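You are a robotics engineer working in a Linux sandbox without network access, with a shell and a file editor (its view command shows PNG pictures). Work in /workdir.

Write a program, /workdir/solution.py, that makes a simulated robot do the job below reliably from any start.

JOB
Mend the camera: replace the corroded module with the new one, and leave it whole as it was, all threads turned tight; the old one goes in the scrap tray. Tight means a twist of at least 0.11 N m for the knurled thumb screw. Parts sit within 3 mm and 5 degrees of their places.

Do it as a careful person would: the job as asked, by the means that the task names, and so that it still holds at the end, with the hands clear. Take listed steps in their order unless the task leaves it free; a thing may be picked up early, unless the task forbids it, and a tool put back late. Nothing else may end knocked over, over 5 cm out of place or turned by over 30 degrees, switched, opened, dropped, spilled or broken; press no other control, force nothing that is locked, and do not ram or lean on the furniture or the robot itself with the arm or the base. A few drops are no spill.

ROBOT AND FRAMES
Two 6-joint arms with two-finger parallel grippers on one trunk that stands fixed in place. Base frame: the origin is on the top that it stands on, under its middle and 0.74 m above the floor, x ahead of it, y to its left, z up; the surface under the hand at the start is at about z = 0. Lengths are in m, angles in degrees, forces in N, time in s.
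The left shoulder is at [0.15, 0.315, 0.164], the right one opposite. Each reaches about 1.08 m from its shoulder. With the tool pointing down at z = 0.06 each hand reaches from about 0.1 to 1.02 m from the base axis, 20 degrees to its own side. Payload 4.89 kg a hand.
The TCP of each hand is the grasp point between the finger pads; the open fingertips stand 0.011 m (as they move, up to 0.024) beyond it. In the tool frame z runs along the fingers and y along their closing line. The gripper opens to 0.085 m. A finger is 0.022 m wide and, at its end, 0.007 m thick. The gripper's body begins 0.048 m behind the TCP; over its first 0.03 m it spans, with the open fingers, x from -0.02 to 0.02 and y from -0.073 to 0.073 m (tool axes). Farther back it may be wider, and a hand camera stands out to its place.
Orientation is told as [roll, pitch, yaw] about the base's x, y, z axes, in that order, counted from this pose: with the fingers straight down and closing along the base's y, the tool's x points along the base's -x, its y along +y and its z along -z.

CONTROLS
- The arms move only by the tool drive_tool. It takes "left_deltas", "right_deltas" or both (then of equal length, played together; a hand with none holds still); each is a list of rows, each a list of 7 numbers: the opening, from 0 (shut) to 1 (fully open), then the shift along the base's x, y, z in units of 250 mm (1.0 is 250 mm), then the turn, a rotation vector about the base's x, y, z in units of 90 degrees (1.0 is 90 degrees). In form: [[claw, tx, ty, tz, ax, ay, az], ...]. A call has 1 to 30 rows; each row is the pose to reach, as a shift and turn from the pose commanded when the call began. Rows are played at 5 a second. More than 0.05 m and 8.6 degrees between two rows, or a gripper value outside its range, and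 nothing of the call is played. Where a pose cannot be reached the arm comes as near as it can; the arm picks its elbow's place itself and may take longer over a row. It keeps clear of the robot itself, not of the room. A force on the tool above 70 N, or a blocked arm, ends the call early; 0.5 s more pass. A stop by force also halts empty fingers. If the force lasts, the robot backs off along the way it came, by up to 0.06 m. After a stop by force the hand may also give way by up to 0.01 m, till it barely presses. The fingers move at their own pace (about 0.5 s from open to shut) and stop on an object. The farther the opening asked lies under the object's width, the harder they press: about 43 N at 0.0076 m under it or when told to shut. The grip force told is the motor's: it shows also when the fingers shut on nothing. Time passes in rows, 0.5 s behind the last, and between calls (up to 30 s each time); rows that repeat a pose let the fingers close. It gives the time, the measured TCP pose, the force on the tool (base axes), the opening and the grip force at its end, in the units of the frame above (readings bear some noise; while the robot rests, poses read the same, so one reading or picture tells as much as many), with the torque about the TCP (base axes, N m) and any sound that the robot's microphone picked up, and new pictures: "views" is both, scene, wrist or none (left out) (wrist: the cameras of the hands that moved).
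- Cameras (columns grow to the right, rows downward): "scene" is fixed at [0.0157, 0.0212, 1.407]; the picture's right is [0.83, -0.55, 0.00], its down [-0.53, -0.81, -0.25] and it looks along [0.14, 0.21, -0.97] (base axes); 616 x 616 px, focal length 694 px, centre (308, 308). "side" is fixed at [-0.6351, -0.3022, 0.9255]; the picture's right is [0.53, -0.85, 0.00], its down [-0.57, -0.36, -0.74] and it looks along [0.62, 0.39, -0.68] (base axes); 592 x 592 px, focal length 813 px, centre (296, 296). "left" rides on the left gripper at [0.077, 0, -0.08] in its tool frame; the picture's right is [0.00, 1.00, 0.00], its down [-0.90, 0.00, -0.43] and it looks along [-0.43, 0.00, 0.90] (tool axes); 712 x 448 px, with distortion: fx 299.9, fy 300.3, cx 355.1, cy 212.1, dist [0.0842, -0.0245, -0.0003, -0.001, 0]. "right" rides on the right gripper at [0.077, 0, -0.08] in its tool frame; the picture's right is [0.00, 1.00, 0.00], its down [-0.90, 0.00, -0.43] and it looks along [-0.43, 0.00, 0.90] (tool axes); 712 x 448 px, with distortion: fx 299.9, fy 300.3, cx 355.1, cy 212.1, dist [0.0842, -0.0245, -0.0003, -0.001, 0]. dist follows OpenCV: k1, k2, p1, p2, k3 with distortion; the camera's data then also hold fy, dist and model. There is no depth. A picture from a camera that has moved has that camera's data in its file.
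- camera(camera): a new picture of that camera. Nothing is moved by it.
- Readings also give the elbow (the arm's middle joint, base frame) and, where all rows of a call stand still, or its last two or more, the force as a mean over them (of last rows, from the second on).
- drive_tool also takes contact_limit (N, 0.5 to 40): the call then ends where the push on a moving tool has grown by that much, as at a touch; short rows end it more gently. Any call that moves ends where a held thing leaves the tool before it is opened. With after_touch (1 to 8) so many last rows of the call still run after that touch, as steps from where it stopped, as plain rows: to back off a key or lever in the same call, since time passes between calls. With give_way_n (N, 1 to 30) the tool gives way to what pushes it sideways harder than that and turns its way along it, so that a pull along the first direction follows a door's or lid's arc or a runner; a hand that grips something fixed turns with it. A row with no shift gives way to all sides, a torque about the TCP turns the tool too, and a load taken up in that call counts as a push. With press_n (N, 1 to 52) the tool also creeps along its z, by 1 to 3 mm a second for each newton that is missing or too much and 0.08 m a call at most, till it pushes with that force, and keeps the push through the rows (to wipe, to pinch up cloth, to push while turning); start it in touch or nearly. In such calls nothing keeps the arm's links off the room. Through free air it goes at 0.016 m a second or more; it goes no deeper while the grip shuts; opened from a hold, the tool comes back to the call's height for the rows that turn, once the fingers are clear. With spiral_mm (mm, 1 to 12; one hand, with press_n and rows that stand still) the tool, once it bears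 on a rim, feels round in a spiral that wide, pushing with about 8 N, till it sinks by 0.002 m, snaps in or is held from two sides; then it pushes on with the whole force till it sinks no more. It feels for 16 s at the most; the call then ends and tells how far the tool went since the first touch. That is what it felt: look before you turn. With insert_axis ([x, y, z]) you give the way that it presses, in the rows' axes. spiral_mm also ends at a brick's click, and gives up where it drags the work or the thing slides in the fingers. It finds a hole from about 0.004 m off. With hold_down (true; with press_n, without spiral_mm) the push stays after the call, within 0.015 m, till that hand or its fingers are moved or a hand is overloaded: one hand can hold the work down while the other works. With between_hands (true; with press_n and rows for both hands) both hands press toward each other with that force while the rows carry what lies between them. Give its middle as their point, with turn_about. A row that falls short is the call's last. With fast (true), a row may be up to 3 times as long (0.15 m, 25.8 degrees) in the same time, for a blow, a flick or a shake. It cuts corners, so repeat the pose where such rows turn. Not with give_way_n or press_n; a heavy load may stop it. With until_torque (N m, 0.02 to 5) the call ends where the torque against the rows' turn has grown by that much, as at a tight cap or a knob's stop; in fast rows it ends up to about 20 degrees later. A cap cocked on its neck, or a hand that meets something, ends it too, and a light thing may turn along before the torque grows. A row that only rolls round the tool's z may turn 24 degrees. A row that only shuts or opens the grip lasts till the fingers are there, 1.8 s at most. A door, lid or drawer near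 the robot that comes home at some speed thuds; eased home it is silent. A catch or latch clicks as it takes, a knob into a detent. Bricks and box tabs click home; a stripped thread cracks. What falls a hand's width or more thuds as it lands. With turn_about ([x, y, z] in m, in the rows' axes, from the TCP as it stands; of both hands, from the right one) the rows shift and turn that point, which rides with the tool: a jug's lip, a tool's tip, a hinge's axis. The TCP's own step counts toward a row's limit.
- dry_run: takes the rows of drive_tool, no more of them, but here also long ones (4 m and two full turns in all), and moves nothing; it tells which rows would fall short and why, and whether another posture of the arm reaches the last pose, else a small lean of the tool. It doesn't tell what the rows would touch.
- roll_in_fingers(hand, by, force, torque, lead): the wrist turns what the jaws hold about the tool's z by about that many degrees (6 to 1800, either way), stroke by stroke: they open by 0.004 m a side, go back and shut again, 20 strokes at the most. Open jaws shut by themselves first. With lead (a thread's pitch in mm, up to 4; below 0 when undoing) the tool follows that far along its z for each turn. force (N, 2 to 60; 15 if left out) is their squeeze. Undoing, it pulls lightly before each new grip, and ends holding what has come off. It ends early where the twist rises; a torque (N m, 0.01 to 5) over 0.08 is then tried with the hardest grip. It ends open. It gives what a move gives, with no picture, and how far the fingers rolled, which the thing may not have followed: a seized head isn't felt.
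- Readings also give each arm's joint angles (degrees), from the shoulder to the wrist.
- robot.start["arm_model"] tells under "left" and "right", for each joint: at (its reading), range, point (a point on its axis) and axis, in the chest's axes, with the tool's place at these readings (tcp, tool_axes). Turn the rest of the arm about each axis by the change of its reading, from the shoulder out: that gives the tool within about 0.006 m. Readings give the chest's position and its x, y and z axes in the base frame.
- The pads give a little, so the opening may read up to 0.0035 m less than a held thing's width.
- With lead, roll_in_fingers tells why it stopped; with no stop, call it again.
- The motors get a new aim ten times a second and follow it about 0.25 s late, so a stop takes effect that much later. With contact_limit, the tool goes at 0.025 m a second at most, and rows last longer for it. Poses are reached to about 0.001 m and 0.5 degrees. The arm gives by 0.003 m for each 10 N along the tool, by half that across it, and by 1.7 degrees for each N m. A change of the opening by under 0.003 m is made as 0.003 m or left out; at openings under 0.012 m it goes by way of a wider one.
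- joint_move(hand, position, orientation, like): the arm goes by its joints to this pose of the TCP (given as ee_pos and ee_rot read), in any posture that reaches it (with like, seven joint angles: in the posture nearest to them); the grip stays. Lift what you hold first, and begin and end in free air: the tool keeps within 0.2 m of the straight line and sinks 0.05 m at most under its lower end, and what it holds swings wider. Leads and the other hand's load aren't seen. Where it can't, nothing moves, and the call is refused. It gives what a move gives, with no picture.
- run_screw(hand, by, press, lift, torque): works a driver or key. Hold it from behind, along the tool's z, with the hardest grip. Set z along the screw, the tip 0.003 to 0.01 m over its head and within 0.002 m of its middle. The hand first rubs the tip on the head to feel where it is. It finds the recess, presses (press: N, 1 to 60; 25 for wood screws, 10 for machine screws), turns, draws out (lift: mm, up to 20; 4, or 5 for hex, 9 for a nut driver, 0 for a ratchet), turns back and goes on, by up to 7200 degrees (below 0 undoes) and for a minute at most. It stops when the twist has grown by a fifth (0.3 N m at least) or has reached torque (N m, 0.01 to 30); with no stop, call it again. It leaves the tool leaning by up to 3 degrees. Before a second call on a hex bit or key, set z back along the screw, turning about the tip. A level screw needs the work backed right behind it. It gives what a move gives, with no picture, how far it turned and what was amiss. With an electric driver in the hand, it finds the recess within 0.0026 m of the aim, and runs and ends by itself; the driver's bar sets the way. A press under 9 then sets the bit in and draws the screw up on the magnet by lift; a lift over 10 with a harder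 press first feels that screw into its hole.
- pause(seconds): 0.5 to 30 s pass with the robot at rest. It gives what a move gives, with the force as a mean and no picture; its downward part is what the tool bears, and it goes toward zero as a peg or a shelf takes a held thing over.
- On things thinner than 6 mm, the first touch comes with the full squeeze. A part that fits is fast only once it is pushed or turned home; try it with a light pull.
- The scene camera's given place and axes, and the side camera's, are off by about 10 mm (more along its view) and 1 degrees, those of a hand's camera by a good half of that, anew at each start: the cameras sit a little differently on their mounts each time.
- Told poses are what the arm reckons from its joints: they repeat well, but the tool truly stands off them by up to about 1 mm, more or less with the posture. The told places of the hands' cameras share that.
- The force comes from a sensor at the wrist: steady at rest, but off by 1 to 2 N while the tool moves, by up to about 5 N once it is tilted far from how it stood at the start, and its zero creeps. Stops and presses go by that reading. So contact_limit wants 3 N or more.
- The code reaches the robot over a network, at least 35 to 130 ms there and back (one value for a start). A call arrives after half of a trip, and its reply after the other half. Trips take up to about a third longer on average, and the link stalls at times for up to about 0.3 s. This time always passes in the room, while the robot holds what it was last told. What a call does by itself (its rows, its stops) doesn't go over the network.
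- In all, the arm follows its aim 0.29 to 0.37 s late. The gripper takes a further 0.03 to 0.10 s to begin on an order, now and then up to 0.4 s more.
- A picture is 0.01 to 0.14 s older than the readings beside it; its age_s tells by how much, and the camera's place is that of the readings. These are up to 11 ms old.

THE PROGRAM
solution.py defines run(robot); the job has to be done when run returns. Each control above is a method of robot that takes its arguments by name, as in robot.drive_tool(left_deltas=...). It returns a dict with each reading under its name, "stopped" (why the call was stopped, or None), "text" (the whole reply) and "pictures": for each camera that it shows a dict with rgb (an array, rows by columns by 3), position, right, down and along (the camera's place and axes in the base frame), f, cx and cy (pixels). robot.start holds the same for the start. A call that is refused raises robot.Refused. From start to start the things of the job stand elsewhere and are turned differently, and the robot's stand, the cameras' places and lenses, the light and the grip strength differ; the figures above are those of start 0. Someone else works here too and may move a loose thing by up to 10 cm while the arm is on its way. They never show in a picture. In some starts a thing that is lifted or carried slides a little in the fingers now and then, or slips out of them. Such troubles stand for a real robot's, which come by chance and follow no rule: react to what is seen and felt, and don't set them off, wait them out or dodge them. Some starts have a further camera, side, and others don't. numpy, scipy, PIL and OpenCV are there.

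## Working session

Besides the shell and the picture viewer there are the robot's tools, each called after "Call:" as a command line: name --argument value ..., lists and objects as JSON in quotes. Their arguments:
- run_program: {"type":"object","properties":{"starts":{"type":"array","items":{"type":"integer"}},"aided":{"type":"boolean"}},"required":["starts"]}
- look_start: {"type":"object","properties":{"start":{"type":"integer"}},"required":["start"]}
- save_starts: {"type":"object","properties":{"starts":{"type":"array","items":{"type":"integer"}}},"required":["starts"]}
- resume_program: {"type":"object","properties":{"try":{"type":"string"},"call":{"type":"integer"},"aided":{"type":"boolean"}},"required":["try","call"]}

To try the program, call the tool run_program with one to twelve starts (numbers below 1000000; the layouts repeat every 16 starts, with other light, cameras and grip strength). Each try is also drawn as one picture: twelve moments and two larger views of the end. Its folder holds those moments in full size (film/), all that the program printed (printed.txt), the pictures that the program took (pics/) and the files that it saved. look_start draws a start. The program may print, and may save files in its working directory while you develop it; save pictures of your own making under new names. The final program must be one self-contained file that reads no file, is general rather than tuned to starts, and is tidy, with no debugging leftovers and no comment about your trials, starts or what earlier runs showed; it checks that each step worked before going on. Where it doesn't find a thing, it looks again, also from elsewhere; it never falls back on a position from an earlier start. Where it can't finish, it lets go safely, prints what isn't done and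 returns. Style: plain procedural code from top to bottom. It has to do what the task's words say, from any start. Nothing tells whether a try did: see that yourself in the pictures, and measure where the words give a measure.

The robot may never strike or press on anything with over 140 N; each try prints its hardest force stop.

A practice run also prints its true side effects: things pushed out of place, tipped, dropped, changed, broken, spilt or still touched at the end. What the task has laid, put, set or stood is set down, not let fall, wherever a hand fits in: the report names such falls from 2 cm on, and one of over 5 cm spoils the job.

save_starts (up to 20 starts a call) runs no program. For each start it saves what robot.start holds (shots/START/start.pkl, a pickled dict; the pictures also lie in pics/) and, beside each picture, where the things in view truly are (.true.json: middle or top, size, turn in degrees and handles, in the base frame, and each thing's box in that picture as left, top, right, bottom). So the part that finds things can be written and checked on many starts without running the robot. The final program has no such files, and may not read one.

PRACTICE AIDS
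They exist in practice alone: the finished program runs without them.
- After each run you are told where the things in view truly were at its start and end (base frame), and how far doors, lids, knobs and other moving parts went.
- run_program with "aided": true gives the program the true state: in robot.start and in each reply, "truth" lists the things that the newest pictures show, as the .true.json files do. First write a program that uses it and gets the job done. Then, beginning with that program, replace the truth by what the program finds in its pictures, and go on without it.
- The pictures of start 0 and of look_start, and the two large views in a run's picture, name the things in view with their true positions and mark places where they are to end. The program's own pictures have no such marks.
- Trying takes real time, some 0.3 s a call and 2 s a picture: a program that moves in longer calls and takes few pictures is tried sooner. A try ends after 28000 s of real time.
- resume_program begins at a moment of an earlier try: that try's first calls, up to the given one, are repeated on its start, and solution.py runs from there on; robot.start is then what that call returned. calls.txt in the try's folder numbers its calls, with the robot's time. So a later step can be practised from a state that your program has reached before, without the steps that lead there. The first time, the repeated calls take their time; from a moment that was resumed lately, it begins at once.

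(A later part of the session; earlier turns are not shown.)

```bash
cd /workdir; sed -n 1,520p dev/p3.py
```

```text
# ---------------------------------------------------------------- moving

STILL, HIGH = (0, 0, 0), 0.41


def play(steps, **options):
    """Drive the working hand by steps (opening, shift, turn). True if it went all the way."""
    hand = S.hand
    rows = [[float(x) for x in (width / OPEN, *np.divide(shift, 0.25), *np.divide(turn, 90))]
            for width, shift, turn in steps]
    S.reply = S.robot.drive_tool(**{hand + '_deltas': rows}, **options)
    whole = not S.reply['stopped'] and 'out of reach' not in S.reply['text']
    S.caution = min(S.caution + 0.004 * ('would meet' in S.reply['text']), 0.008)
    S.width[hand], S.snapped = steps[-1][0], S.snapped or 'snap' in S.reply['text']
    _, shift, turn = steps[-1]
    if whole:
        S.aim[hand] = nudged(S.aim[hand], shift, turn)
    elif "on the row's line" in S.reply['text'] and norm(shift) > 0:
        share = np.clip((measured(hand) - S.aim[hand])[:3, 3] @ shift / norm(shift) ** 2, 0, 1)
        S.aim[hand] = nudged(S.aim[hand], share * shift, share * turn)
    else:
        S.aim[hand] = measured(hand)
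    if S.held and opening() < S.held.width - 0.004:
        name, S.last_seen[S.held.name] = S.held.name, held_pose()
        S.held = None
        raise Trouble('the %s slipped out of the fingers' % name)
    return whole


def opening():
    return S.reply[S.hand + '_gripper_width']


def held_pose():
    return measured(S.hand) @ S.held.in_tool


def force():
    return np.array(S.reply[S.hand + '_force'])


def set_fingers(width):
    play([(width, STILL, STILL)] * 3)


def follow(poses, width=None, **options):
    """Drive through these poses, one to a row."""
    width = S.width[S.hand] if width is None else width
    poses = list(poses) + [poses[-1]]
    while poses:
        steps = []
        while poses and len(steps) < 30 and (not steps or norm(steps[-1][2]) < 110):
            steps.append((width, *difference(S.aim[S.hand], poses.pop(0))))
        if not play(steps, **options):
            return False
    return True


def straight(T, step=0.02, **options):
    start = S.aim[S.hand]
    shift, turn = difference(start, T)
    count = int(max(norm(shift) / step, norm(turn) / 6)) + 1
    return follow([nudged(start, shift * k / count, turn * k / count) for k in range(1, count + 1)], **options)


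def shift_by(shift, step=0.02, **options):
    return straight(nudged(S.aim[S.hand], shift), step, **options)


def resync():
    """Take out half of what the hand, hanging free, stands off from its aim."""
    shift, turn = difference(S.aim[S.hand], measured(S.hand))
    S.aim[S.hand] = nudged(S.aim[S.hand], shift / 2, turn / 2)


def go(T, width=None):
    """Bring the working hand to T by a clear way."""
    hand = S.hand
    width = S.width[hand] if width is None else width
    end = inverse(hand, T)
    if end is None:
        raise Trouble('a pose is out of the reach of the %s arm' % hand)
    resync()
    load = carried(S.held.name, S.held.in_tool) if S.held else ()
    stops = route(hand, joints_now(hand), end, S.held.width if S.held else max(width, opening()), load)
    for start, stop in zip(stops, stops[1:]):
        way, poses = [forward(hand, joints)[0] for joints in between(hand, start, stop)], [S.aim[hand]]
        for this, ahead in zip(way, way[1:] + [None]):
            if ahead is None or not close(poses[-1], ahead, 0.036, 7):
                poses.append(this)
        if not follow(poses[1:], width):
            raise Trouble('the %s arm was held up on its way' % hand)
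        resync()


def take_over(hand):
    """Make this the working hand; the other one gets out of its way."""
    if hand != S.hand:
        go(forward(S.hand, S.parked[S.hand])[0])
        S.hand = hand
    if hand not in S.mount:
        survey_board()
    move_board(S.boards[hand])


def perch(hand, heading):
    return pose(S.base[hand] * (1, 1, 0) + apply(pose(yaw=heading), (0.35, 0, HIGH)), heading) @ FINGERS_DOWN


def plan_parking(hand):
    """A pose high up in which this arm leaves the board to the other one."""
    column = balls_along(S.things['board'][:3, 3], S.things['board'][:3, 3] + 0.6 * UP, 0.05)
    places = [perch(hand, heading) for heading in range(0, 360, 20)]
    options = []
    for cost, T in [(0, measured(hand))] + [(3 - 2 * norm(T[:3, 3] - S.base[other(hand)]), T) for T in places]:
        joints = inverse(hand, T)
        if joints is not None:
            room = [apart(balls, column) for balls in arm_balls(hand, joints, OPEN)[2:]]
            options.append((cost - 20 * (min(min(room), 0.2) + min(room[-1], 0.2)), [(T, OPEN, ())], joints))
    joints = choose(options, hands=[hand])[1]
    return joints_now(hand) if joints is None else joints


# ---------------------------------------------------------------- looking

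LYING = [pose((0, 0, 0.015), pitch=90), pose((0, 0, 0.015), pitch=90) @ pose(yaw=90)]
RESTS = {name: LYING + [pose((0, 0, 0.021))] for name in MODULES}
RESTS.update({name: [pose((0, 0, 0.008), pitch=90), pose((0, 0, 0.015), pitch=180)] for name in SCREWS})
RESTS['shroud'] = [np.eye(4), pose((0, 0, 0.025), pitch=90)]
FIXED = ('table', 'wall', 'board', 'cradle', 'unseen', 'holder')
SURE = 0.55


def photo(camera=None):
    camera = camera or S.hand
    return view_of(S.robot.camera(camera=camera)['pictures'][camera], camera)


def look_at(point, distance, yaw=None, unlike=()):
    """A picture of this point, from another side than those pictures. None if no hand can get there.

    With a yaw, it is taken by the working hand from about that side.
    """
    sight_line = [balls_along((0.077, 0, -0.08), (0.012, 0, distance - 0.05), 0.008)]
    options = []
    for turn in range(0, 360, 15):
        for pitch, roll in ((0, 0), (20, 0), (-20, 0), (0, 20), (0, -20), (40, 0), (-40, 0)):
            T = backed(pose(point, turn, pitch, roll) @ FINGERS_DOWN, distance)
            cost = (abs(pitch) + abs(roll)) / 40 + (0 if yaw is None else abs(wrapped(turn - yaw)) / 25)
            cost += sum(max(3 - 14 * norm(apply(T, sight_line[0][0, :3]) - view.told[:3, 3]), 0) for view in unlike)
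            options.append((cost, [(T, OPEN, sight_line)], T))
    hand, T = choose(options, ('cover', 'shroud', 'tray'), [S.hand] + [other(S.hand)] * (yaw is None), 30)
    if T is None:
        return None
    if hand != S.hand:
        take_over(hand)
    go(T, OPEN)
    return photo()


def move_board(T):
    """Put the board at T, with all that belongs to it."""
    change = T @ inv(S.things['board'])
    for name in [name for name in S.things if name in FIXED or seated(name) or stowed(name, S.things[name])]:
        S.things[name] = change @ S.things[name]


def assembly():
    """The names and the solids of the board and of the parts that sit on it."""
    names = ['board'] + [name for name in SEATS if seated(name)]
    return names, [s for name in names for s in placed(MODELS[name], inv(S.things['board']) @ S.things[name])]


def survey_board():
    """Measure the board and how the working hand's camera sits, from high up and then from nearby."""
    views = []
    for distance, yaws in ((0.34, (0, 120, 240)), (0.15, (270, 180, 90, 0))):
        for k, yaw in enumerate(yaws):
            point = apply(S.things['board'], (0.06 if k % 2 else -0.06, 0, 0.02))
            views.append(look_at(point, distance, yaw_of(S.things['board']) + yaw))
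        views = [view for view in views if view is not None]
        names, solids = assembly()
        backs, guesses = [], []
        for view in views:
            back = backdrop(view, names)
            _, T = climb([back], solids, S.things['board'], UPRIGHT, 0.004 if S.hand in S.mount else 0.016, 6)
            if likeness(back, solids, T) > SURE:
                backs.append(back)
                guesses.append(T)
        T, share = refine(backs, solids, S.things['board'], FLAT, guesses) if len(backs) > 1 else (None, 0)
        if share < 0.4:
            S.mount.pop(S.hand, None)
            raise Trouble('the camera on its board could not be made out')
        move_board(T)
        if 'unseen' in S.things:
            survey_table(views)
    S.boards[S.hand] = S.things['board']
    for view in views:
        update_map(backdrop(view))


def facing(views, T):
    """T or T turned end for end, whichever suits the screw holder and the cradle beside the board."""
    backs = [backdrop(view, ('holder', 'cradle')) for view in views]
    solids = MODELS['cradle'] + placed(MODELS['holder'], HOLDER)
    return max((T, T @ pose(yaw=180)), key=lambda T: sum(gain(back, solids, T) for back in backs))


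def survey_table(views):
    """Find the leaflet behind the board, the tray and the new module, as far as these pictures show them."""
    move_board(facing(views, S.things['board']))
    backs, solids = [backdrop(view, ('leaflet',)) for view in views], MODELS['leaflet']
    starts = [S.things['board'] @ pose((x, y, 0), turn)
              for x in (-0.15, 0, 0.15) for y in (0.25, 0.35) for turn in (-20, 0, 20)]
    best, T = max((climb(backs, solids, T, FLAT, 0.04, 5) for T in starts), key=lambda result: result[0])
    beside = [T @ pose(apply(pose(yaw=turn), (0.02, 0, 0))) for turn in range(0, 360, 90)]
    if best > 5000 and all(sum(gain(back, solids, T) for back in backs) < best - 300 for T in beside):
        S.things['leaflet'] = T
        del S.things['unseen']
    for name in ('tray', 'new module'):
        found = [entry for view in views for entry in sightings(name, backdrop(view, (name,)), SURE)]
        if found:
            S.things[name] = max(found, key=lambda entry: entry[0])[1]


def board_guesses():
    """Where the board may be: by the pictures of the start, then by looking round with each hand."""
    solids = MODELS['board'] + placed(MODELS['cover'], pose((0, 0, SEATS['cover'])))
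    for attempt in range(9):
        S.things = {'stand': np.eye(4)}
        if attempt == 0:
            views = S.first_views
        else:
            S.hand = list(SIDES)[attempt % 2]
            heading = -SIDES[S.hand] * 40 * (attempt // 2)
            go(perch(S.hand, heading), OPEN)
            views = [photo(), photo('scene')]
        found = [entry for view in views for entry in detect(backdrop(view), solids, [np.eye(4)], range(0, 180, 30))]
        if found and max(entry[0] for entry in found) > SURE:
            yield facing(views, max(found, key=lambda entry: entry[0])[1])


def find_bench():
    for hand in SIDES:
        S.hand = hand
        shift_by(max(HIGH - S.aim[hand][2, 3], 0) * UP, 0.035)
        S.parked[hand] = joints_now(hand)
    for T in board_guesses():
        S.things.update({name: T @ HOLDER if name == 'holder' else T for name in FIXED})
        S.things.update({name: seat(name) for name in SEATS if name != 'new module'})
        S.hands = sorted(SIDES, key=lambda hand: norm(S.base[hand] - T[:3, 3]))
        S.hand, S.map_centre, S.map = S.hands[0], T[:3, 3], np.zeros(MAP_SIDE ** 2, int)
        try:
            survey_board()
        except Trouble as trouble:
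            print('Looking again:', trouble)
            continue
        near, far = S.hands
        S.parked[near] = joints_now(near)
        S.parked[far] = plan_parking(far)
        S.parked[near] = plan_parking(near)
        if np.abs(S.parked[far] - joints_now(far)).max() > 3:
            S.hand = far
            take_over(near)
        return
    raise Trouble('the camera was not found')


def fitted(name, back, T, step):
    """The likeness and the pose of a thing that is roughly at T."""
    free = FLAT[:2] if name in ROUND and abs(T[2, 2]) > 0.99 else FLAT
    _, T = climb([back], MODELS[name], T, free, step)
    T, _ = refine([back], MODELS[name], T, free)
    return likeness(back, MODELS[name], T), T


def sightings(name, back, least):
    """Where this picture shows the thing resting on the table, with at least that likeness, as (likeness, pose)."""
    turns = [0] if name == 'ring' else range(0, 360 if name in RESTS else 180, 20)
    room = surroundings(S.hand, (name, 'table', 'unseen'))
    found = [fitted(name, back, T, 0.002) for like, T in
             detect(back, MODELS[name], RESTS.get(name, [np.eye(4)]), turns) if like > least - 0.15]
    return [(like, T) for like, T in found
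            if like > least and distances(room, np.array([[*T[:2, 3], 0.006, 0]])).min() > -0.003]


def resting(name, T, place, turns):
    """Poses of the thing as it is at T, but level, standing on this place and turned by these angles."""
    upward = T[2, :3] * (np.abs(T[2, :3]) == np.abs(T[2, :3]).max())
    if name in ROUND:
        upward = T[2, :3] * ((0, 0, 1) if abs(T[2, 2]) > 0.7 else (1, 1, 0))
    tilt = np.cross(T[:3, :3] @ upward / norm(upward), UP)
    level = nudged(T, -T[:3, 3], np.degrees(np.arcsin(norm(tilt))) * tilt / max(norm(tilt), 1e-9))
    level[2, 3] -= corners_of(name, level)[:, 2].min()
    return [pose(place, turn) @ level for turn in turns]


def levelled(name, T):
    return resting(name, T, T[:3, 3] * (1, 1, 0), [0])[0]


def note(name, T):
    """Note that the thing is at T. Of the ways round that look alike, it is taken to have turned the least."""
    before = S.things.get(name, S.last_seen.get(name, T))
    alike = [T @ pose(yaw=turn) for turn in range(0, 360, 45 if name in SCREWS else 2 if name in ROUND else 180)]
    S.things[name] = min(alike, key=lambda T: norm(difference(before, T)[1]))


def sight(name, view):
    """Note where this picture shows the thing: where it is expected, or else anywhere. True if it does."""
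    back = backdrop(view, (name,))
    like, T = fitted(name, back, S.things[name], 0.003)
    if like < SURE + 0.1:
        like, T = max([(like, T)] + sightings(name, back, SURE + 0.1), key=lambda entry: entry[0])
    if like < SURE:
        return False
    note(name, T)
    update_map(backdrop(view))
    return True


def lose(name):
    if name in S.things:
        S.last_seen[name] = S.things.pop(name)


def attitudes(name):
    """Ways in which a thing may have come to lie."""
    if name in ('cover', 'tray'):
        return [pose(yaw=turn) for turn in range(0, 180, 15)]
    return [pose(yaw=turn, pitch=tilt) @ pose(yaw=spin) for tilt in (0, 30, 60, 90, 120)
            for turn in range(0, 360 if tilt else 1, 30) for spin in range(0, 1 if name in ROUND else 180, 45)]


def borne(name, T):
    """True if a thing at T would neither float nor stick in another one. The base has a well at its middle."""
    corners, room = corners_of(name, T), surroundings(S.hand, ('unseen',))
    gap = (distances(room, np.c_[corners, np.zeros(len(corners))]).min(1) + room.berths).min()
    return -0.006 < gap < 0.014 or norm((T - seat('cover'))[:2, 3]) < 0.035 and 0.02 < T[2, 3] < 0.08


def right_way_round(name, backs, solids, T):
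    """Tell the ends of a round part apart: the shroud's by their widths, the ring's by the lamps on its top."""
    ways = [judged(backs, solids, T @ pose(pitch=turn)) for turn in (0, 180)]
    if name == 'shroud':
        return max(ways, key=lambda entry: entry[0])
    lamps, vote = disc(None, 26, 0, 0, edge='rim').edge, 0
    for back in backs:
        to_camera = inv(eye(back.view)) @ T
        toward = inv(to_camera)[2, 3] / norm(to_camera[:3, 3])
        spots = pixels(back.view, apply(to_camera, lamps + 0.005 * np.sign(toward) * UP))
        columns, rows = np.clip(np.round(spots), 0, np.array(back.known.shape[::-1]) - 1).astype(int).T
        green = back.view.suits[COLOURS.index('green'), rows, columns].astype(float)
        vote += toward ** 3 * ((0.8 - green) * back.known[rows, columns]).mean()
    return ways[int(vote < 0)]


def locate(name, views, point):
    """How surely, and where, these pictures show a thing that lies anyhow near this point."""
    backs = [backdrop(view) for view in views]
    for back in backs:
        back.usual[~back.known], back.known = 0.6, ~back.hidden
    coloured = np.vstack([s.points for s in MODELS[name] if s.colour])
    middle = pose((coloured.min(0) + coloured.max(0)) / 2)
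    solids = placed(MODELS[name], inv(middle))
    found = [fit_freely(backs, solids, [nudged(T, place) for T in attitudes(name)])
             for place in gathered(backs, solids, point)]
    if name in SEATS and norm((seat(name)[:3, 3] - point)[:2]) < 0.1:
        found += [judged(backs, solids, seat(name) @ middle), fit_freely(backs, solids, [seat(name) @ middle])]
    if name in ROUND:
        found = [right_way_round(name, backs, solids, T) for _, T in found]
    found = [(sure, T @ inv(middle)) for sure, T in found]
    return max([(sure, T) for sure, T in found if borne(name, T)], key=lambda entry: entry[0], default=(0, None))


def examine(name, point):
    """Look at this place from three sides, and note how the thing lies there. True if it is there."""
    for _ in range(2):
        point, views = np.array([*point[:2], 0.03]), []
        for _ in range(3):
            views += filter(None, [look_at(point, 0.13, unlike=views)])
        sure, T = locate(name, views, point) if len(views) > 1 else (0, None)
        if sure < SURE - 0.15 or norm((T[:3, 3] - point)[:2]) < 0.05:
            break
        point = T[:3, 3]
    if sure < SURE:
        return False
    rests = [levelled(name, T)]
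    if name in SEATS:
        turn = yaw_of(inv(seat(name)) @ T)
        rests.append(seat(name) @ pose(yaw=turn if name in ROUND else 180 * round(turn / 180)))
    note(name, next((rest for rest in rests if close(rest, T, 0.0025, 6 if name in MODULES else 2.5)), T))
    return True


def search(name):
    """Look for a thing: where it was last, where the scene camera suggests, then all over the table."""
    lose(name)
    last = S.last_seen.get(name, S.things['board'])[:3, 3] * (1, 1, 0)
    if name in S.last_seen and examine(name, last):
        return
    hints = [T[:3, 3] for _, T in sightings(name, backdrop(photo('scene')), SURE)]
    grid = [apply(S.things['board'], (x, y, 0))
            for x in np.arange(-0.48, 0.5, 0.16) for y in np.arange(-0.21, 0.4, 0.16)]
    for point in hints + sorted(grid, key=lambda point: norm(point - last)):
        view = look_at(point, 0.24)
        found = [] if view is None else sightings(name, backdrop(view), SURE - 0.2)
        like, T = max(found, key=lambda entry: entry[0], default=(0, None))
        if found and examine(name, T[:3, 3]):
            return
        if like > SURE + 0.2:
            return note(name, T)
    raise Trouble('the %s was not found' % name)


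def look_again(name):
    """Make sure of where a thing is, by a look from nearby."""
    before = S.things.get(name)
    view = None if before is None else look_at(before[:3, 3], 0.17)
    if before is None or (view is not None and not (sight(name, view) and close(before, S.things[name], 0.02, 30))):
        search(name)


# ---------------------------------------------------------------- the thumb screws

LOOSE, FIRM = HEAD + 0.011, HEAD - 0.009
OVER_HEAD, TIGHT = 0.0275, 0.17


def swing_round(point):
    """A hand that can turn a screw at this point, and the widest run of poses for it, anticlockwise."""
    for least in (11, 5):
        for hand in S.hands:
            room, runs, before = surroundings(hand, ('cover', *SCREWS)), [[]], None
            for yaw in range(0, 720, 12):
                T = pose(point, yaw) @ FINGERS_DOWN
                if crowding(room, hand, T, LOOSE) == np.inf:
                    runs.append([])
                    continue
                wrist = inverse(hand, T)[5]
                if runs[-1] and abs(wrist - before) > 20:
                    runs.append([])
                runs[-1].append(T)
                before = wrist
            run = max(runs, key=len)
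            if len(run) >= least:
                spare = max(len(run) - 25, 0)
                return hand, run[spare // 2:][:25]
    raise Trouble('a thumb screw is out of reach')


def reach_screw(name):
    """Put the open fingers round this screw's head. Gives the poses between which the hand may turn."""
    take_over(swing_round(seat(name)[:3, 3] + OVER_HEAD * UP)[0])
    hand, run = swing_round(seat(name)[:3, 3] + OVER_HEAD * UP)
    _, entry = choose([(0, [(backed(T, 0.055), LOOSE, ())], k) for k, T in enumerate(run)], hands=[hand])
    if entry is None or hand != S.hand:
        raise Trouble('the %s is out of reach' % name)
    go(backed(run[entry], 0.055), LOOSE)
    if not (straight(backed(run[entry], 0.025)) and straight(run[entry], 0.004, contact_limit=8)):
        raise Trouble('the fingers do not fit round the %s' % name)
    return SimpleNamespace(name=name, first=run[0], span=12 * (len(run) - 1), at=12 * entry)


def roll(screw, to, width, rise=0, **options):
    """Turn the hand about the screw to this angle within its run. True if it got there."""
    name, start, by = screw.name, S.aim[S.hand], to - screw.at
    undone = np.clip(S.undone[name] + by * (width == FIRM), 0, THREAD)
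    shift = np.r_[screw.first[:2, 3], SEATS[name] + OVER_HEAD + PITCH * undone / 360 + rise] - start[:3, 3]
    count = int(abs(by) / 23.5) + 1
    steps = [(width, shift * k / count, UP * by * k / count) for k in (0, *range(count + 1))]
    whole = play(steps, **options)
    now = to if whole else screw.at + by / 2 + wrapped(yaw_of(S.aim[S.hand]) - yaw_of(start) - by / 2)
    if width == FIRM:
        if abs(opening() - HEAD) > 0.003:
            lose(name)
            raise Trouble('the fingers missed the %s' % name)
        S.undone[name] += now - screw.at
        S.things[name] = seat(name)
    screw.at = now
    return whole


def leave_screw():
    set_fingers(LOOSE)
    shift_by(0.055 * UP)


def feel_screw(screw):
    """Pinch the head from two sides, which tells more exactly than pictures where the board is."""
    for at in (screw.at, 0 if screw.at > screw.span / 2 else screw.span):
        at = screw.at + np.clip(at - screw.at, -90, 90)
        if not (roll(screw, at, LOOSE) and roll(screw, at, FIRM)):
            raise Trouble('the hand is held up at a thumb screw')
        tool = measured(S.hand)
        screw.first = nudged(screw.first, tool[:3, 1] * (tool[:3, 1] @ (tool - screw.first)[:3, 3]) * (1, 1, 0))
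    felt = S.felt[S.hand, screw.name] = screw.first[:3, 3] * (1, 1, 0)
    left, right = (S.felt.get((S.hand, name)) for name in SCREWS)
    board = S.things['board']
    if left is not None and right is not None:
        board = pose(yaw=np.degrees(np.arctan2(*(right - left)[1::-1])))
    S.boards[S.hand] = nudged(board, felt - apply(board, (SCREWS[screw.name], 0, 0)))
    move_board(S.boards[S.hand])


def undo_screw(name):
    """Turn a thumb screw off its thread, and leave it standing in its hole."""
    screw = reach_screw(name)
    if not S.undone[name]:
        feel_screw(screw)
    for extra in range(0, 1801, 360):
        while S.undone[name] < THREAD + extra:
            if not (roll(screw, 0, LOOSE) and roll(screw, screw.span, FIRM)):
                raise Trouble('the %s does not turn' % name)
        low = S.aim[S.hand]
        free = shift_by(0.004 * UP, 0.001, contact_limit=6) and abs(opening() - HEAD) < 0.003
        straight(low)
        if free:
```

```bash
cd /workdir; sed -n 520,1043p dev/p3.py
```

```text
        if free:
            S.undone[name] = THREAD
            return leave_screw()
    raise Trouble('the %s does not come off' % name)


def twist():
    return S.reply[S.hand + '_torque'][2]


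def twist_home(screw):
    """Turn a screw on in small steps till it is tight. False if it turns easily."""
    roll(screw, min(screw.span, max(screw.at, 130)), LOOSE)
    idle = []
    for _ in range(3):
        set_fingers(LOOSE)
        idle.append(twist())
    readings = [0, 0]
    while screw.at > 5 and (len(readings) < 14 or np.mean(readings[-4:]) > 0.04):
        roll(screw, screw.at - (5 if readings[-1] < TIGHT - 0.04 else 2), FIRM)
        readings.append(twist() - np.mean(idle))
        if min(readings[-2:]) >= TIGHT:
            print('The %s is tightened to %.2f N m.' % (screw.name, readings[-1]))
            return True
    return False


def tighten_screw(name):
    if not seated(name):
        bring(name, 'seat')
    screw = reach_screw(name)
    for _ in range(60):
        if not roll(screw, screw.span, LOOSE):
            raise Trouble('the hand is held up at the %s' % name)
        if not roll(screw, 0, FIRM, -0.0005, until_torque=0.07) and S.undone[name] < THREAD / 3 and twist_home(screw):
            S.undone[name] = 0
            return leave_screw()
        if S.undone[name] < -900:
            break
    S.undone[name] = THREAD
    S.things[name] = seat(name)
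    raise Trouble('the %s does not take its thread' % name)


# ---------------------------------------------------------------- the parts

ROUND_GRIPS = {'cover': (0.058, 0.011), 'shroud': (0.050, 0.011), 'ring': (0.038, 0.002)}
CARRY, HOVER, GIVE = 0.082, 0.06, 0.0003
PECKS = np.array([STILL] + [apply(pose(yaw=turn), (0.0012 * k, 0, 0)) for k in (1, 2) for turn in range(0, 360, 60 // k)])


def grips(name):
    """Ways to hold a part: its lean from the part's axis, the tool in the part's frame, the width, a cost."""
    found = []

    def add(yaw, across, along, lean, width, cost, twist=0):
        frame = pose(yaw=yaw) @ pose((across, 0, along), pitch=lean) @ pose(yaw=twist)
        for side in (0, 180):
            tool = backed(frame @ pose(yaw=side) @ FINGERS_DOWN, fingertips(width))
            found.append(SimpleNamespace(lean=lean, tool=tool, width=width, cost=cost))

    if name in SCREWS:
        for yaw in range(0, 360, 15):
            add(yaw, 0, 0.003 + 0.002 * (yaw >= 180), 0, HEAD, 2 * (yaw >= 180))
        for yaw in range(0, 360, 45):
            add(yaw, 0.001, 0.0035, 45, HEAD, 1)
            add(yaw, 0.001, 0.006, 135, HEAD, 1)
        return found
    if name in ROUND_GRIPS:
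        width, height = ROUND_GRIPS[name]
        for yaw in range(0, 360, 15):
            crosswise = 1.5 * abs(np.sin(np.radians(yaw))) * (name == 'cover')  # the camera would see little of it
            add(yaw, 0, height + 0.003 * (yaw >= 180), 0, width, 2 * (yaw >= 180) + crosswise)
            for lean in (20,) if name == 'cover' else (20, 45, 135):
                sine = np.sin(np.radians(lean))
                along = height + 0.011 * sine if lean < 90 else {'shroud': 0.004, 'ring': 0}[name]
                add(yaw, -0.007 * sine, along, lean, width, 3)
        return found
    for yaw in range(0, 360, 90):
        for lean in (0, 7, 14, 35, 40, 45, 50, 55, 65, 75, 90, 105, 120, 135):
            across = np.interp(lean, (0, 15, 30, 45, 60, 90, 135), (0, -4, -4, -5, -7, -9, -5)) / 1000
            along = np.interp(lean, (0, 30, 45, 60, 90, 135), (-8, -4.5, -2.5, -1, -5, -6)) / 1000
            add(yaw, across, along, lean, 0.030, min(lean / 7, 1.5) if lean < 15 else 0.7 + abs(lean - 45) / 100)
        add(yaw, 0, -0.004, 0, 0.030, 3)
    for yaw in range(0, 360, 15):
        for lean in (30, 45, 60, 75, 90):
            sine = np.sin(np.radians(lean))
            add(yaw, -0.004 * sine, 0.0045 + 0.011 * sine, lean, 0.013, 1.4)
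        add(yaw, -0.005, 0, 90, 0.042, 2.2, twist=90)
    return found


GRIPS = {name: grips(name) for name in SEATS}


def open_for(width):
    return width + (0.016 if width > 0.045 else 0.011)


def raised(name, T):
    """The part at T, lifted to where it is carried."""
    return nudged(T, max(CARRY - corners_of(name, T)[:, 2].min(), 0.01) * UP)


def steady(name, T):
    """True if a part at T sits in its seat or in the holder, or rests flat on the table."""
    in_seat = close(T, seat(name), 0.003, 181) and T[2, 2] > 0.999
    return in_seat or stowed(name, T) or close(T, levelled(name, T), 0.001, 1)


def way_options(name, start, goals, to_seat):
    """Options for taking a part from start, from above, to one of the goals (cost, pose)."""
    options, lifted = [], raised(name, start)
    goals = [(cost, goal, raised(name, goal)) for cost, goal in goals]
    for grip in GRIPS[name]:
        tool, cant = start @ grip.tool, abs((start @ grip.tool)[2, 1])
        if tool[2, 2] > -0.4 or cant > {HEAD: 0.35, 0.030: 0.6}.get(grip.width, 0.95):
            continue
        if to_seat and grip.lean > (45 if name in SCREWS else 15):
            continue
        cant += 3 * sum(close(tool, failed, 0.012, 20) for failed in S.bad_grips)
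        wide, load = open_for(grip.width), carried(name, inv(grip.tool))
        taking = [(tool, wide, ()), (backed(tool, HOVER), wide, ()), (lifted @ grip.tool, grip.width, load)]
        for cost, goal, above in goals:
            leaving = [(goal @ grip.tool, grip.width + 0.008, ()), (above @ grip.tool, grip.width, load),
                       (backed(goal @ grip.tool, HOVER), grip.width + 0.008, ())]
            if to_seat and name in MODULES:
                leaving.append((nudged(goal, -0.016 * UP) @ grip.tool, None, ()))
            if leaving[0][0][2, 2] < -0.4 and (name not in SCREWS or abs(leaving[0][0][2, 1]) < 0.1):
                options.append((cost + grip.cost + cant, taking + leaving, (grip, goal)))
    return options


def seat_goals(name):
    turns = [0] if name == 'cover' else range(0, 360, 30 if name in ROUND else 180)
    return [(0.5 * (turn > 0) * (name in ROUND), seat(name) @ pose(yaw=turn)) for turn in turns]


def holder_goals(name):
    return [(0, stowage(name) @ pose(yaw=turn)) for turn in range(0, 360, 30)] if name in SCREWS else []


def tray_goals(start):
    """The old module set on the tray's floor the way it stands or lies now."""
    middle = S.things['tray'][:3, 3] + 0.004 * UP
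    return [(0, T) for T in resting('old module', start, middle, range(0, 360, 30))]


def free_places(name, T, turns):
    """Goals (cost, pose) on bare table for a part that is now at T."""
    bare = cv2.distanceTransform((S.map > 0).reshape(MAP_SIDE, -1).astype(np.uint8), cv2.DIST_L2, 5) * MAP_CELL
    cells = np.arange(MAP_SIDE ** 2).reshape(MAP_SIDE, -1)[::4, ::4].ravel()
    points = map_points()[cells[bare.ravel()[cells] > 0.03]]
    room = surroundings(S.hand, (name, 'table', 'unseen'))
    shunned = [(apply(S.things['board'], (x, 0, 0)), 0.11) for x in (-0.12, 0.12)]
    shunned += [(S.things[key][:3, 3], reach) for key, reach in (('new module', 0.2), ('tray', 0.15))
                if key in S.things and key != name and not seated(key)]
    shunned += [(S.base[hand] * (1, 1, 0), 0.26) for hand in SIDES] + [(place, 0.1) for place in S.bad_places]
    costs = 8 * norm(points - T[:3, 3], axis=1)
    for centre, reach in shunned:
        costs += 40 * np.maximum(reach - norm(points - centre, axis=1), 0)
    goals = []
    for shape in resting(name, T, STILL, turns):
        outline = corners_of(name, shape)[::5 if name in ROUND_GRIPS else 3] * (1, 1, 0)
        all_points = (points[:, None] + outline).reshape(-1, 3)
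        index = np.clip(np.round((all_points - S.map_centre)[:, :2] / MAP_CELL).astype(int) + MAP_SIDE // 2, 0, MAP_SIDE - 1)
        spare = bare[index[:, 0], index[:, 1]].reshape(len(points), -1).min(1)
        total = costs + (60 * np.maximum(0.06 - spare, 0) if name in MODULES else 40 * np.maximum(0.03 - spare, 0))
        taken = []
        for k in np.argsort(total):
            balls = np.c_[points[k] + outline + 0.01 * UP, np.zeros(len(outline))]
            if spare[k] > 0.012 and all(norm(points[k] - place) > 0.05 for place in taken) \
                    and distances(room, np.vstack([balls, [*points[k], 0]])).min() > 0.018:
                taken.append(points[k])
                goals.append((total[k], nudged(shape, points[k])))
                if len(taken) == 6:
                    break
    if name in SCREWS:
        goals = [(cost + 3, goal @ pose(yaw=spin)) for cost, goal in goals for spin in range(0, 360, 45)]
    return sorted(goals, key=lambda goal: goal[0])


def plan(name, where):
    """The hand, the grip and the goal for bringing a part to the 'seat', the 'tray' or the 'table', or a 'stage'.

    A part goes into its seat with the fingers pointing down, and onto the table upright. Where it can't from the
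    way it lies, the goal is a stage from which it can, or failing that, one from which it can be stood up.
    """
    start = S.things[name]
    upright = pose(start[:3, 3], yaw_of(start))
    lying = start if start[2, 2] > -0.7 else start @ pose(pitch=90)
    if name in SCREWS:
        upright = lying = upright @ pose(pitch=90)
    for hands in [[hand] for hand in S.hands] if where == 'seat' else [S.hands]:
        if where == 'seat':
            goals, rests = seat_goals(name), [upright, lying, None]
        elif where == 'table':
            turns = (0, 45, -45, 90, -90) if min(start[2, 2], upright[2, 2]) > 0.9 else range(0, 360, 30)
            goals, rests = holder_goals(name) + free_places(name, upright, turns), [lying, None]
        else:
            goals, rests = tray_goals(start), [upright, None]
        target = where
        for rest in rests:
            to_seat = target == 'seat'
            if steady(name, start) or not to_seat:
                options = way_options(name, start, goals, to_seat)
                hand, found = choose(options, (name,), S.hands if rest is None else hands)
                if found:
                    return (hand, *found, target)
            if rest is not None:
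                stages = (stage for stage in free_places(name, rest, range(0, 360, 30))
                          if choose(way_options(name, stage[1], goals, to_seat), (name,), hands, 1)[1])
                goals, target = list(islice(stages, 24)), 'stage'
    raise Trouble('there is no room to move the %s' % name)


def pick(name, grip):
    """Take a part from the pose above it, and lift it."""
    start, from_seat = S.things[name], seated(name)
    tool, plugged = start @ grip.tool, name in MODULES and from_seat
    lose(name)
    S.bad_grips.append(tool)
    straight(backed(tool, 0.022))
    if not straight(tool, 0.003, contact_limit=6) and not close(measured(S.hand), tool, 0.003, 3):
        raise Trouble('the fingers came down on something at the %s' % name)
    set_fingers(max(grip.width - 0.009, 0))
    if abs(opening() - grip.width) > 0.003:
        raise Trouble('the fingers missed the %s' % name)
    S.bad_grips.pop()
    in_tool = inv(measured(S.hand)) @ start
    in_tool[1, 3] = inv(grip.tool)[1, 3]
    if name in MODULES:
        in_tool[:3, :3] = grip.tool[:3, :3].T
    S.held = SimpleNamespace(name=name, width=opening(), in_tool=in_tool, from_seat=from_seat)
    if name in SCREWS and from_seat:
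        S.undone[name] = THREAD - 360  # till it has proved to be free
    if not shift_by((0.026 if plugged else 0.016) * UP, 0.002, **({} if plugged else {'contact_limit': 12})) \
            or force()[2] < -12:
        straight(tool, 0.004)
        S.held, S.things[name] = None, start
        raise Trouble('the %s is stuck' % name)
    if name in SCREWS:
        S.undone[name] = THREAD
    if not straight(raised(name, start) @ grip.tool):
        raise Trouble('the hand was held up while lifting the %s' % name)


def check_hold(view, finely):
    """See how the held part sits in the fingers. Go by that if it has slid, or if it is wanted finely.

    A part that comes from its seat is known to sit true, and so shows how far the camera errs.
    """
    held = S.held
    if held.name in MODULES:
        return
    back = backdrop(view, (held.name,))
    back.known = ~back.hidden
    back.view = SimpleNamespace(**{**vars(view), 'told': inv(measured(S.hand)) @ view.told})
    free = (0, 1, 2, 4, 5) if held.name == 'cover' else (0, 1, 2, 4)
    fits = [refine([back], MODELS[held.name], held.in_tool, free)]
    fits += [refine([back], MODELS[held.name], nudged(held.in_tool, (0, 0, out), (0, pitch, 0)), free, None, (12, 6, 3, 2))
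             for out, pitch in ((0, 0), (0, 10), (0, -10), (-0.006, 0), (0.006, 0), (0.012, 0), (0.018, 0))]
    T, share = max(fits, key=lambda fit: fit[1] - 0.05 * (not close(fit[0], held.in_tool, 0.003, 4)))
    if share < 0.7:
        return
    if held.from_seat and close(T, held.in_tool, 0.003, 2.5):
        S.camera_errs[S.hand, held.name] = difference(T, held.in_tool)
    T = nudged(T, *S.camera_errs.get((S.hand, held.name), (STILL, STILL)))
    T[1, 3] = held.in_tool[1, 3]
    if finely or not close(T, held.in_tool, 0.003, 4):
        held.in_tool = T


def carry_to(goals):
    """Carry the held part to above the best of these goals (cost, pose). Gives that goal."""
    held = S.held
    grip, load = inv(held.in_tool), carried(held.name, held.in_tool)
    _, goal = choose([(cost, [(goal @ grip, held.width + 0.008, ()), (raised(held.name, goal) @ grip, held.width, load)],
                       goal) for cost, goal in goals], hands=[S.hand])
    if goal is None:
        raise Trouble('there is no room to put down the %s as it is held' % held.name)
    go(raised(held.name, goal) @ grip)
    return goal


def height_over(goal):
    return held_pose()[2, 3] - goal[2, 3]


def let_go():
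    held, S.last_seen[S.held.name] = S.held, held_pose()
    S.held = None
    set_fingers(held.width + 0.008)


def draw_back():
    straight(backed(S.aim[S.hand], HOVER))


def lower(goal, free_above):
    """Lower the held part toward the goal till it bears on something. Gives its height over the goal."""
    if height_over(goal) < free_above or shift_by((free_above - height_over(goal)) * UP, 0.005, contact_limit=6):
        shift_by(-(height_over(goal) + 0.008) * UP, 0.002, contact_limit=4)
    return height_over(goal)


def set_down(goal):
    """Lower the held part onto the table or into the tray, and let go."""
    name = S.held.name
    if lower(goal, 0.018) > 0.018:
        S.bad_places.append(goal[:3, 3])
        raise Trouble('something is in the way under the %s' % name)
    let_go()
    draw_back()
    S.things[name] = nudged(goal, (S.last_seen[name] - goal)[:3, 3] * (1, 1, 0))


def ease_in(goal, free_above, idle):
    """Lower the held part as far as it goes with a light push, giving way where it is pushed aside."""
    height = lower(goal, free_above)
    for _ in range(4):
        if height < 0.002:
            break
        aside = (force() - idle) * (1, 1, 0)
        shift_by(aside * min(GIVE, 0.001 / max(norm(aside), 0.1)) * (norm(aside) > 1.5))
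        shift_by(-(height + 0.003) * UP, 0.002, contact_limit=8)
        before, height = height, height_over(goal)
        if before - height < 0.0007:
            break
    return height


def plug_in(goal, idle):
    """Push the held module down step by step, giving way sideways, and ease off. Gives its height over the goal."""
    for _ in range(30):
        load, height = force() - idle, height_over(goal)
        if height < -0.002 or load[2] > (29 if S.snapped else 31 if height > 0.0048 else 45):
            break
        shift_by(load * (1, 1, 0) * GIVE / 3 - 0.0013 * UP)
    height = height_over(goal)
    shift_by(max((force() - idle)[2] - 4, 0) * GIVE * UP)
    return height


def is_fast(goal, idle):
    """Try the held module with a light pull."""
    for _ in range(8):
        pull = (idle - force())[2]
        if height_over(goal) > 0.0025:
            break
        if pull > 2.5:
            return True
        shift_by((min(pull + 15, 4) - pull) * GIVE * UP)
    return False


def press_cover():
    """Press the cover home with the open fingertips. True if they find it flat on the base."""
    for push in (8, 16):
        shift_by(-0.014 * UP, 0.001, contact_limit=push)
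        if apply(measured(S.hand), (0, 0, fingertips(opening())))[2] < SEATS['cover'] + 0.008 + 0.002:
            return True
    return False


def put_in(goal):
    """Lower the held part into its seat or into the holder, trying round about if it catches, and let go."""
    name, aim, idle = S.held.name, S.aim[S.hand], force()
    S.snapped, mouth = False, 0.004 if name in SCREWS else 0.002
    for k, peck in enumerate(1.5 * PECKS[:7] if name in MODULES else PECKS):
        if k:
            shift_by(0.003 * UP)
            straight(nudged(aim, peck + (S.aim[S.hand] - aim)[2, 3] * UP))
        height = ease_in(goal, 0.1 if k else 0.022 if name in ('ring', *SCREWS) else 0.015, idle)
        if name in MODULES and height < 0.0075:
            height = plug_in(goal, idle)
        if height < mouth:
            break
    if height > mouth or (name in MODULES and not (S.snapped and is_fast(goal, idle))):
        if name in MODULES:  # its plug, which is hard to see, may stand crosswise
            S.held.in_tool = S.held.in_tool @ pose(yaw=90)
        raise Trouble('the %s does not go into its place' % name)
    let_go()
    if name == 'cover' and not press_cover():
        raise Trouble('the cover does not lie flat on the base')
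    draw_back()
    S.things[name] = goal


def in_tray():
    """True if the old module lies in the tray."""
    corners = corners_of('old module', inv(S.things['tray']) @ S.things['old module'])
    return (np.abs(corners[:, :2]) < (0.066, 0.051)).all() and corners[:, 2].min() < 0.01


def shift_part(name, grip, goal, target):
    """Take the part from the pose above it, bring it to the goal, and see that it is there."""
    pick(name, grip)
    if target == 'seat' and name == 'cover':
        check_hold(photo(), True)
    carry_to([(0, goal)])
    view, before, to_holder = photo(), held_pose(), stowed(name, goal)
    check_hold(view, target == 'seat' and name in ROUND)
    if target == 'tray':
        if not sight('tray', view):
            lose('tray')
            raise Trouble('the tray is not where it was')
        if norm((S.things['tray'] - goal)[:2, 3]) > 0.01:
            goal = carry_to(tray_goals(goal))
    if to_holder:
        in_holder = inv(S.things['holder']) @ goal
        sight('holder', view)
        goal = S.things['holder'] @ in_holder
    if to_holder or not close(before, held_pose(), 0.0002, 0.2):
        carry_to([(0, goal)])
    (put_in if target == 'seat' or to_holder else set_down)(goal)
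    back = backdrop(photo(), (name,))
    back.known = ~back.hidden
    like, T = fitted(name, back, S.things[name], 0.002)
    if like < SURE - 0.1 or not close(T, S.things[name], 0.004 if target == 'seat' else 0.01, 15):
        lose(name)
        if not examine(name, T[:3, 3]):
            S.things[name] = S.last_seen[name]


def bring(name, where):
    """Bring a part to its 'seat', into the 'tray' or onto the 'table'."""
    for _ in range(8):
        if where == 'tray':
            look_again('tray')
        if not seated(name):
            look_again(name)
        if where == 'tray' and in_tray():
            return
        if where == 'seat' and name in SCREWS and seated(name):
            return
        if name in SCREWS and seated(name) and S.undone[name] < THREAD:
            undo_screw(name)
        hand, grip, goal, target = plan(name, where)
        known = hand in S.mount
        take_over(hand)
        if not known:
            continue
        start = S.things[name]
        go(backed(start @ grip.tool, HOVER), open_for(grip.width))
        if steady(name, start) and not seated(name):
            if not sight(name, photo()):
                lose(name)
            if name not in S.things or not close(start, S.things[name], 0.008, 10):
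                continue
        shift_part(name, grip, goal, target)
        if target == where and (seated(name) if where == 'seat' else where == 'table' or in_tray()):
            return
    raise Trouble('the %s could not be brought to the %s' % (name, where))


def recover():
    """After a mishap: lay down what the hand holds, and lift the hand clear."""
    for _ in range(3):
        try:
            if S.held:
                name, T = S.held.name, held_pose()
                shift_by((raised(name, T) - T)[2, 3] * UP)
                check_hold(photo(), False)
                goals = [goal for rest in (T, S.last_seen[name])
                         for goal in free_places(name, nudged(rest, (T - rest)[:3, 3]), range(0, 360, 30))]
                set_down(carry_to(goals))
        except Trouble as trouble:
            print('Mishap:', trouble)
    if S.held:
        name, S.last_seen[S.held.name], S.held = S.held.name, held_pose(), None
        shift_by(-(corners_of(name, S.last_seen[name])[:, 2].min() + 0.01) * UP, 0.004, contact_limit=4)
    set_fingers(min(max(opening() + 0.008, S.width[S.hand]), OPEN))
    shift_by(max(0.15 - S.aim[S.hand][2, 3], 0) * UP)


# ---------------------------------------------------------------- the job

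def begin(robot):
    S.robot, S.reply, S.random = robot, robot.start, np.random.default_rng(0)
    chest = np.array(S.reply['chest axes']).T
    S.base = {hand: S.reply['chest position'] + chest @ S.reply['arm_model'][hand]['point'][0] for hand in SIDES}
    S.aim = {hand: measured(hand) for hand in SIDES}
    S.width = {hand: OPEN for hand in SIDES}
    S.things, S.last_seen, S.camera_errs, S.mount, S.parked = {'stand': np.eye(4)}, {}, {}, {}, {}
    S.hand, S.held, S.bad_places, S.caution, S.boards, S.felt = 'left', None, [], 0, {}, {}
    S.undone, S.bad_grips, S.snapped = {name: 0 for name in SCREWS}, [], False
    S.first_views = [view_of(picture, camera) for camera, picture in S.reply['pictures'].items()]


def attempt(action, *arguments):
    """Do a step, with a few more tries after a mishap."""
    S.caution = 0
    for tries_left in range(5, -1, -1):
        try:
            return action(*arguments)
        except Trouble as trouble:
            print('Mishap:', trouble)
            recover()
            if not tries_left:
                raise


def job():
    steps = [('find the camera', find_bench)]
    steps += [('find the %s' % name, look_again, name) for name in ('new module', 'tray')]
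    steps += [('take off the %s' % name, bring, name, 'table') for name in (*SCREWS, 'cover', 'shroud', 'ring')]
    steps += [('scrap the old module', bring, 'old module', 'tray')]
    steps += [('fit the %s' % name, bring, name, 'seat') for name in ('new module', 'ring', 'shroud', 'cover', *SCREWS)]
    steps += [('tighten the %s' % name, tighten_screw, name) for name in reversed(SCREWS)]
    return steps


def run(robot):
    begin(robot)
    steps = job()
    while steps:
        try:
            attempt(*steps[0][1:])
        except (Trouble, robot.Refused) as trouble:
            print('Stopped: %s. Not done: %s.' % (trouble, '; '.join(step[0] for step in steps)))
            return
        print('Done:', steps.pop(0)[0])
    print('The camera is mended.')
```

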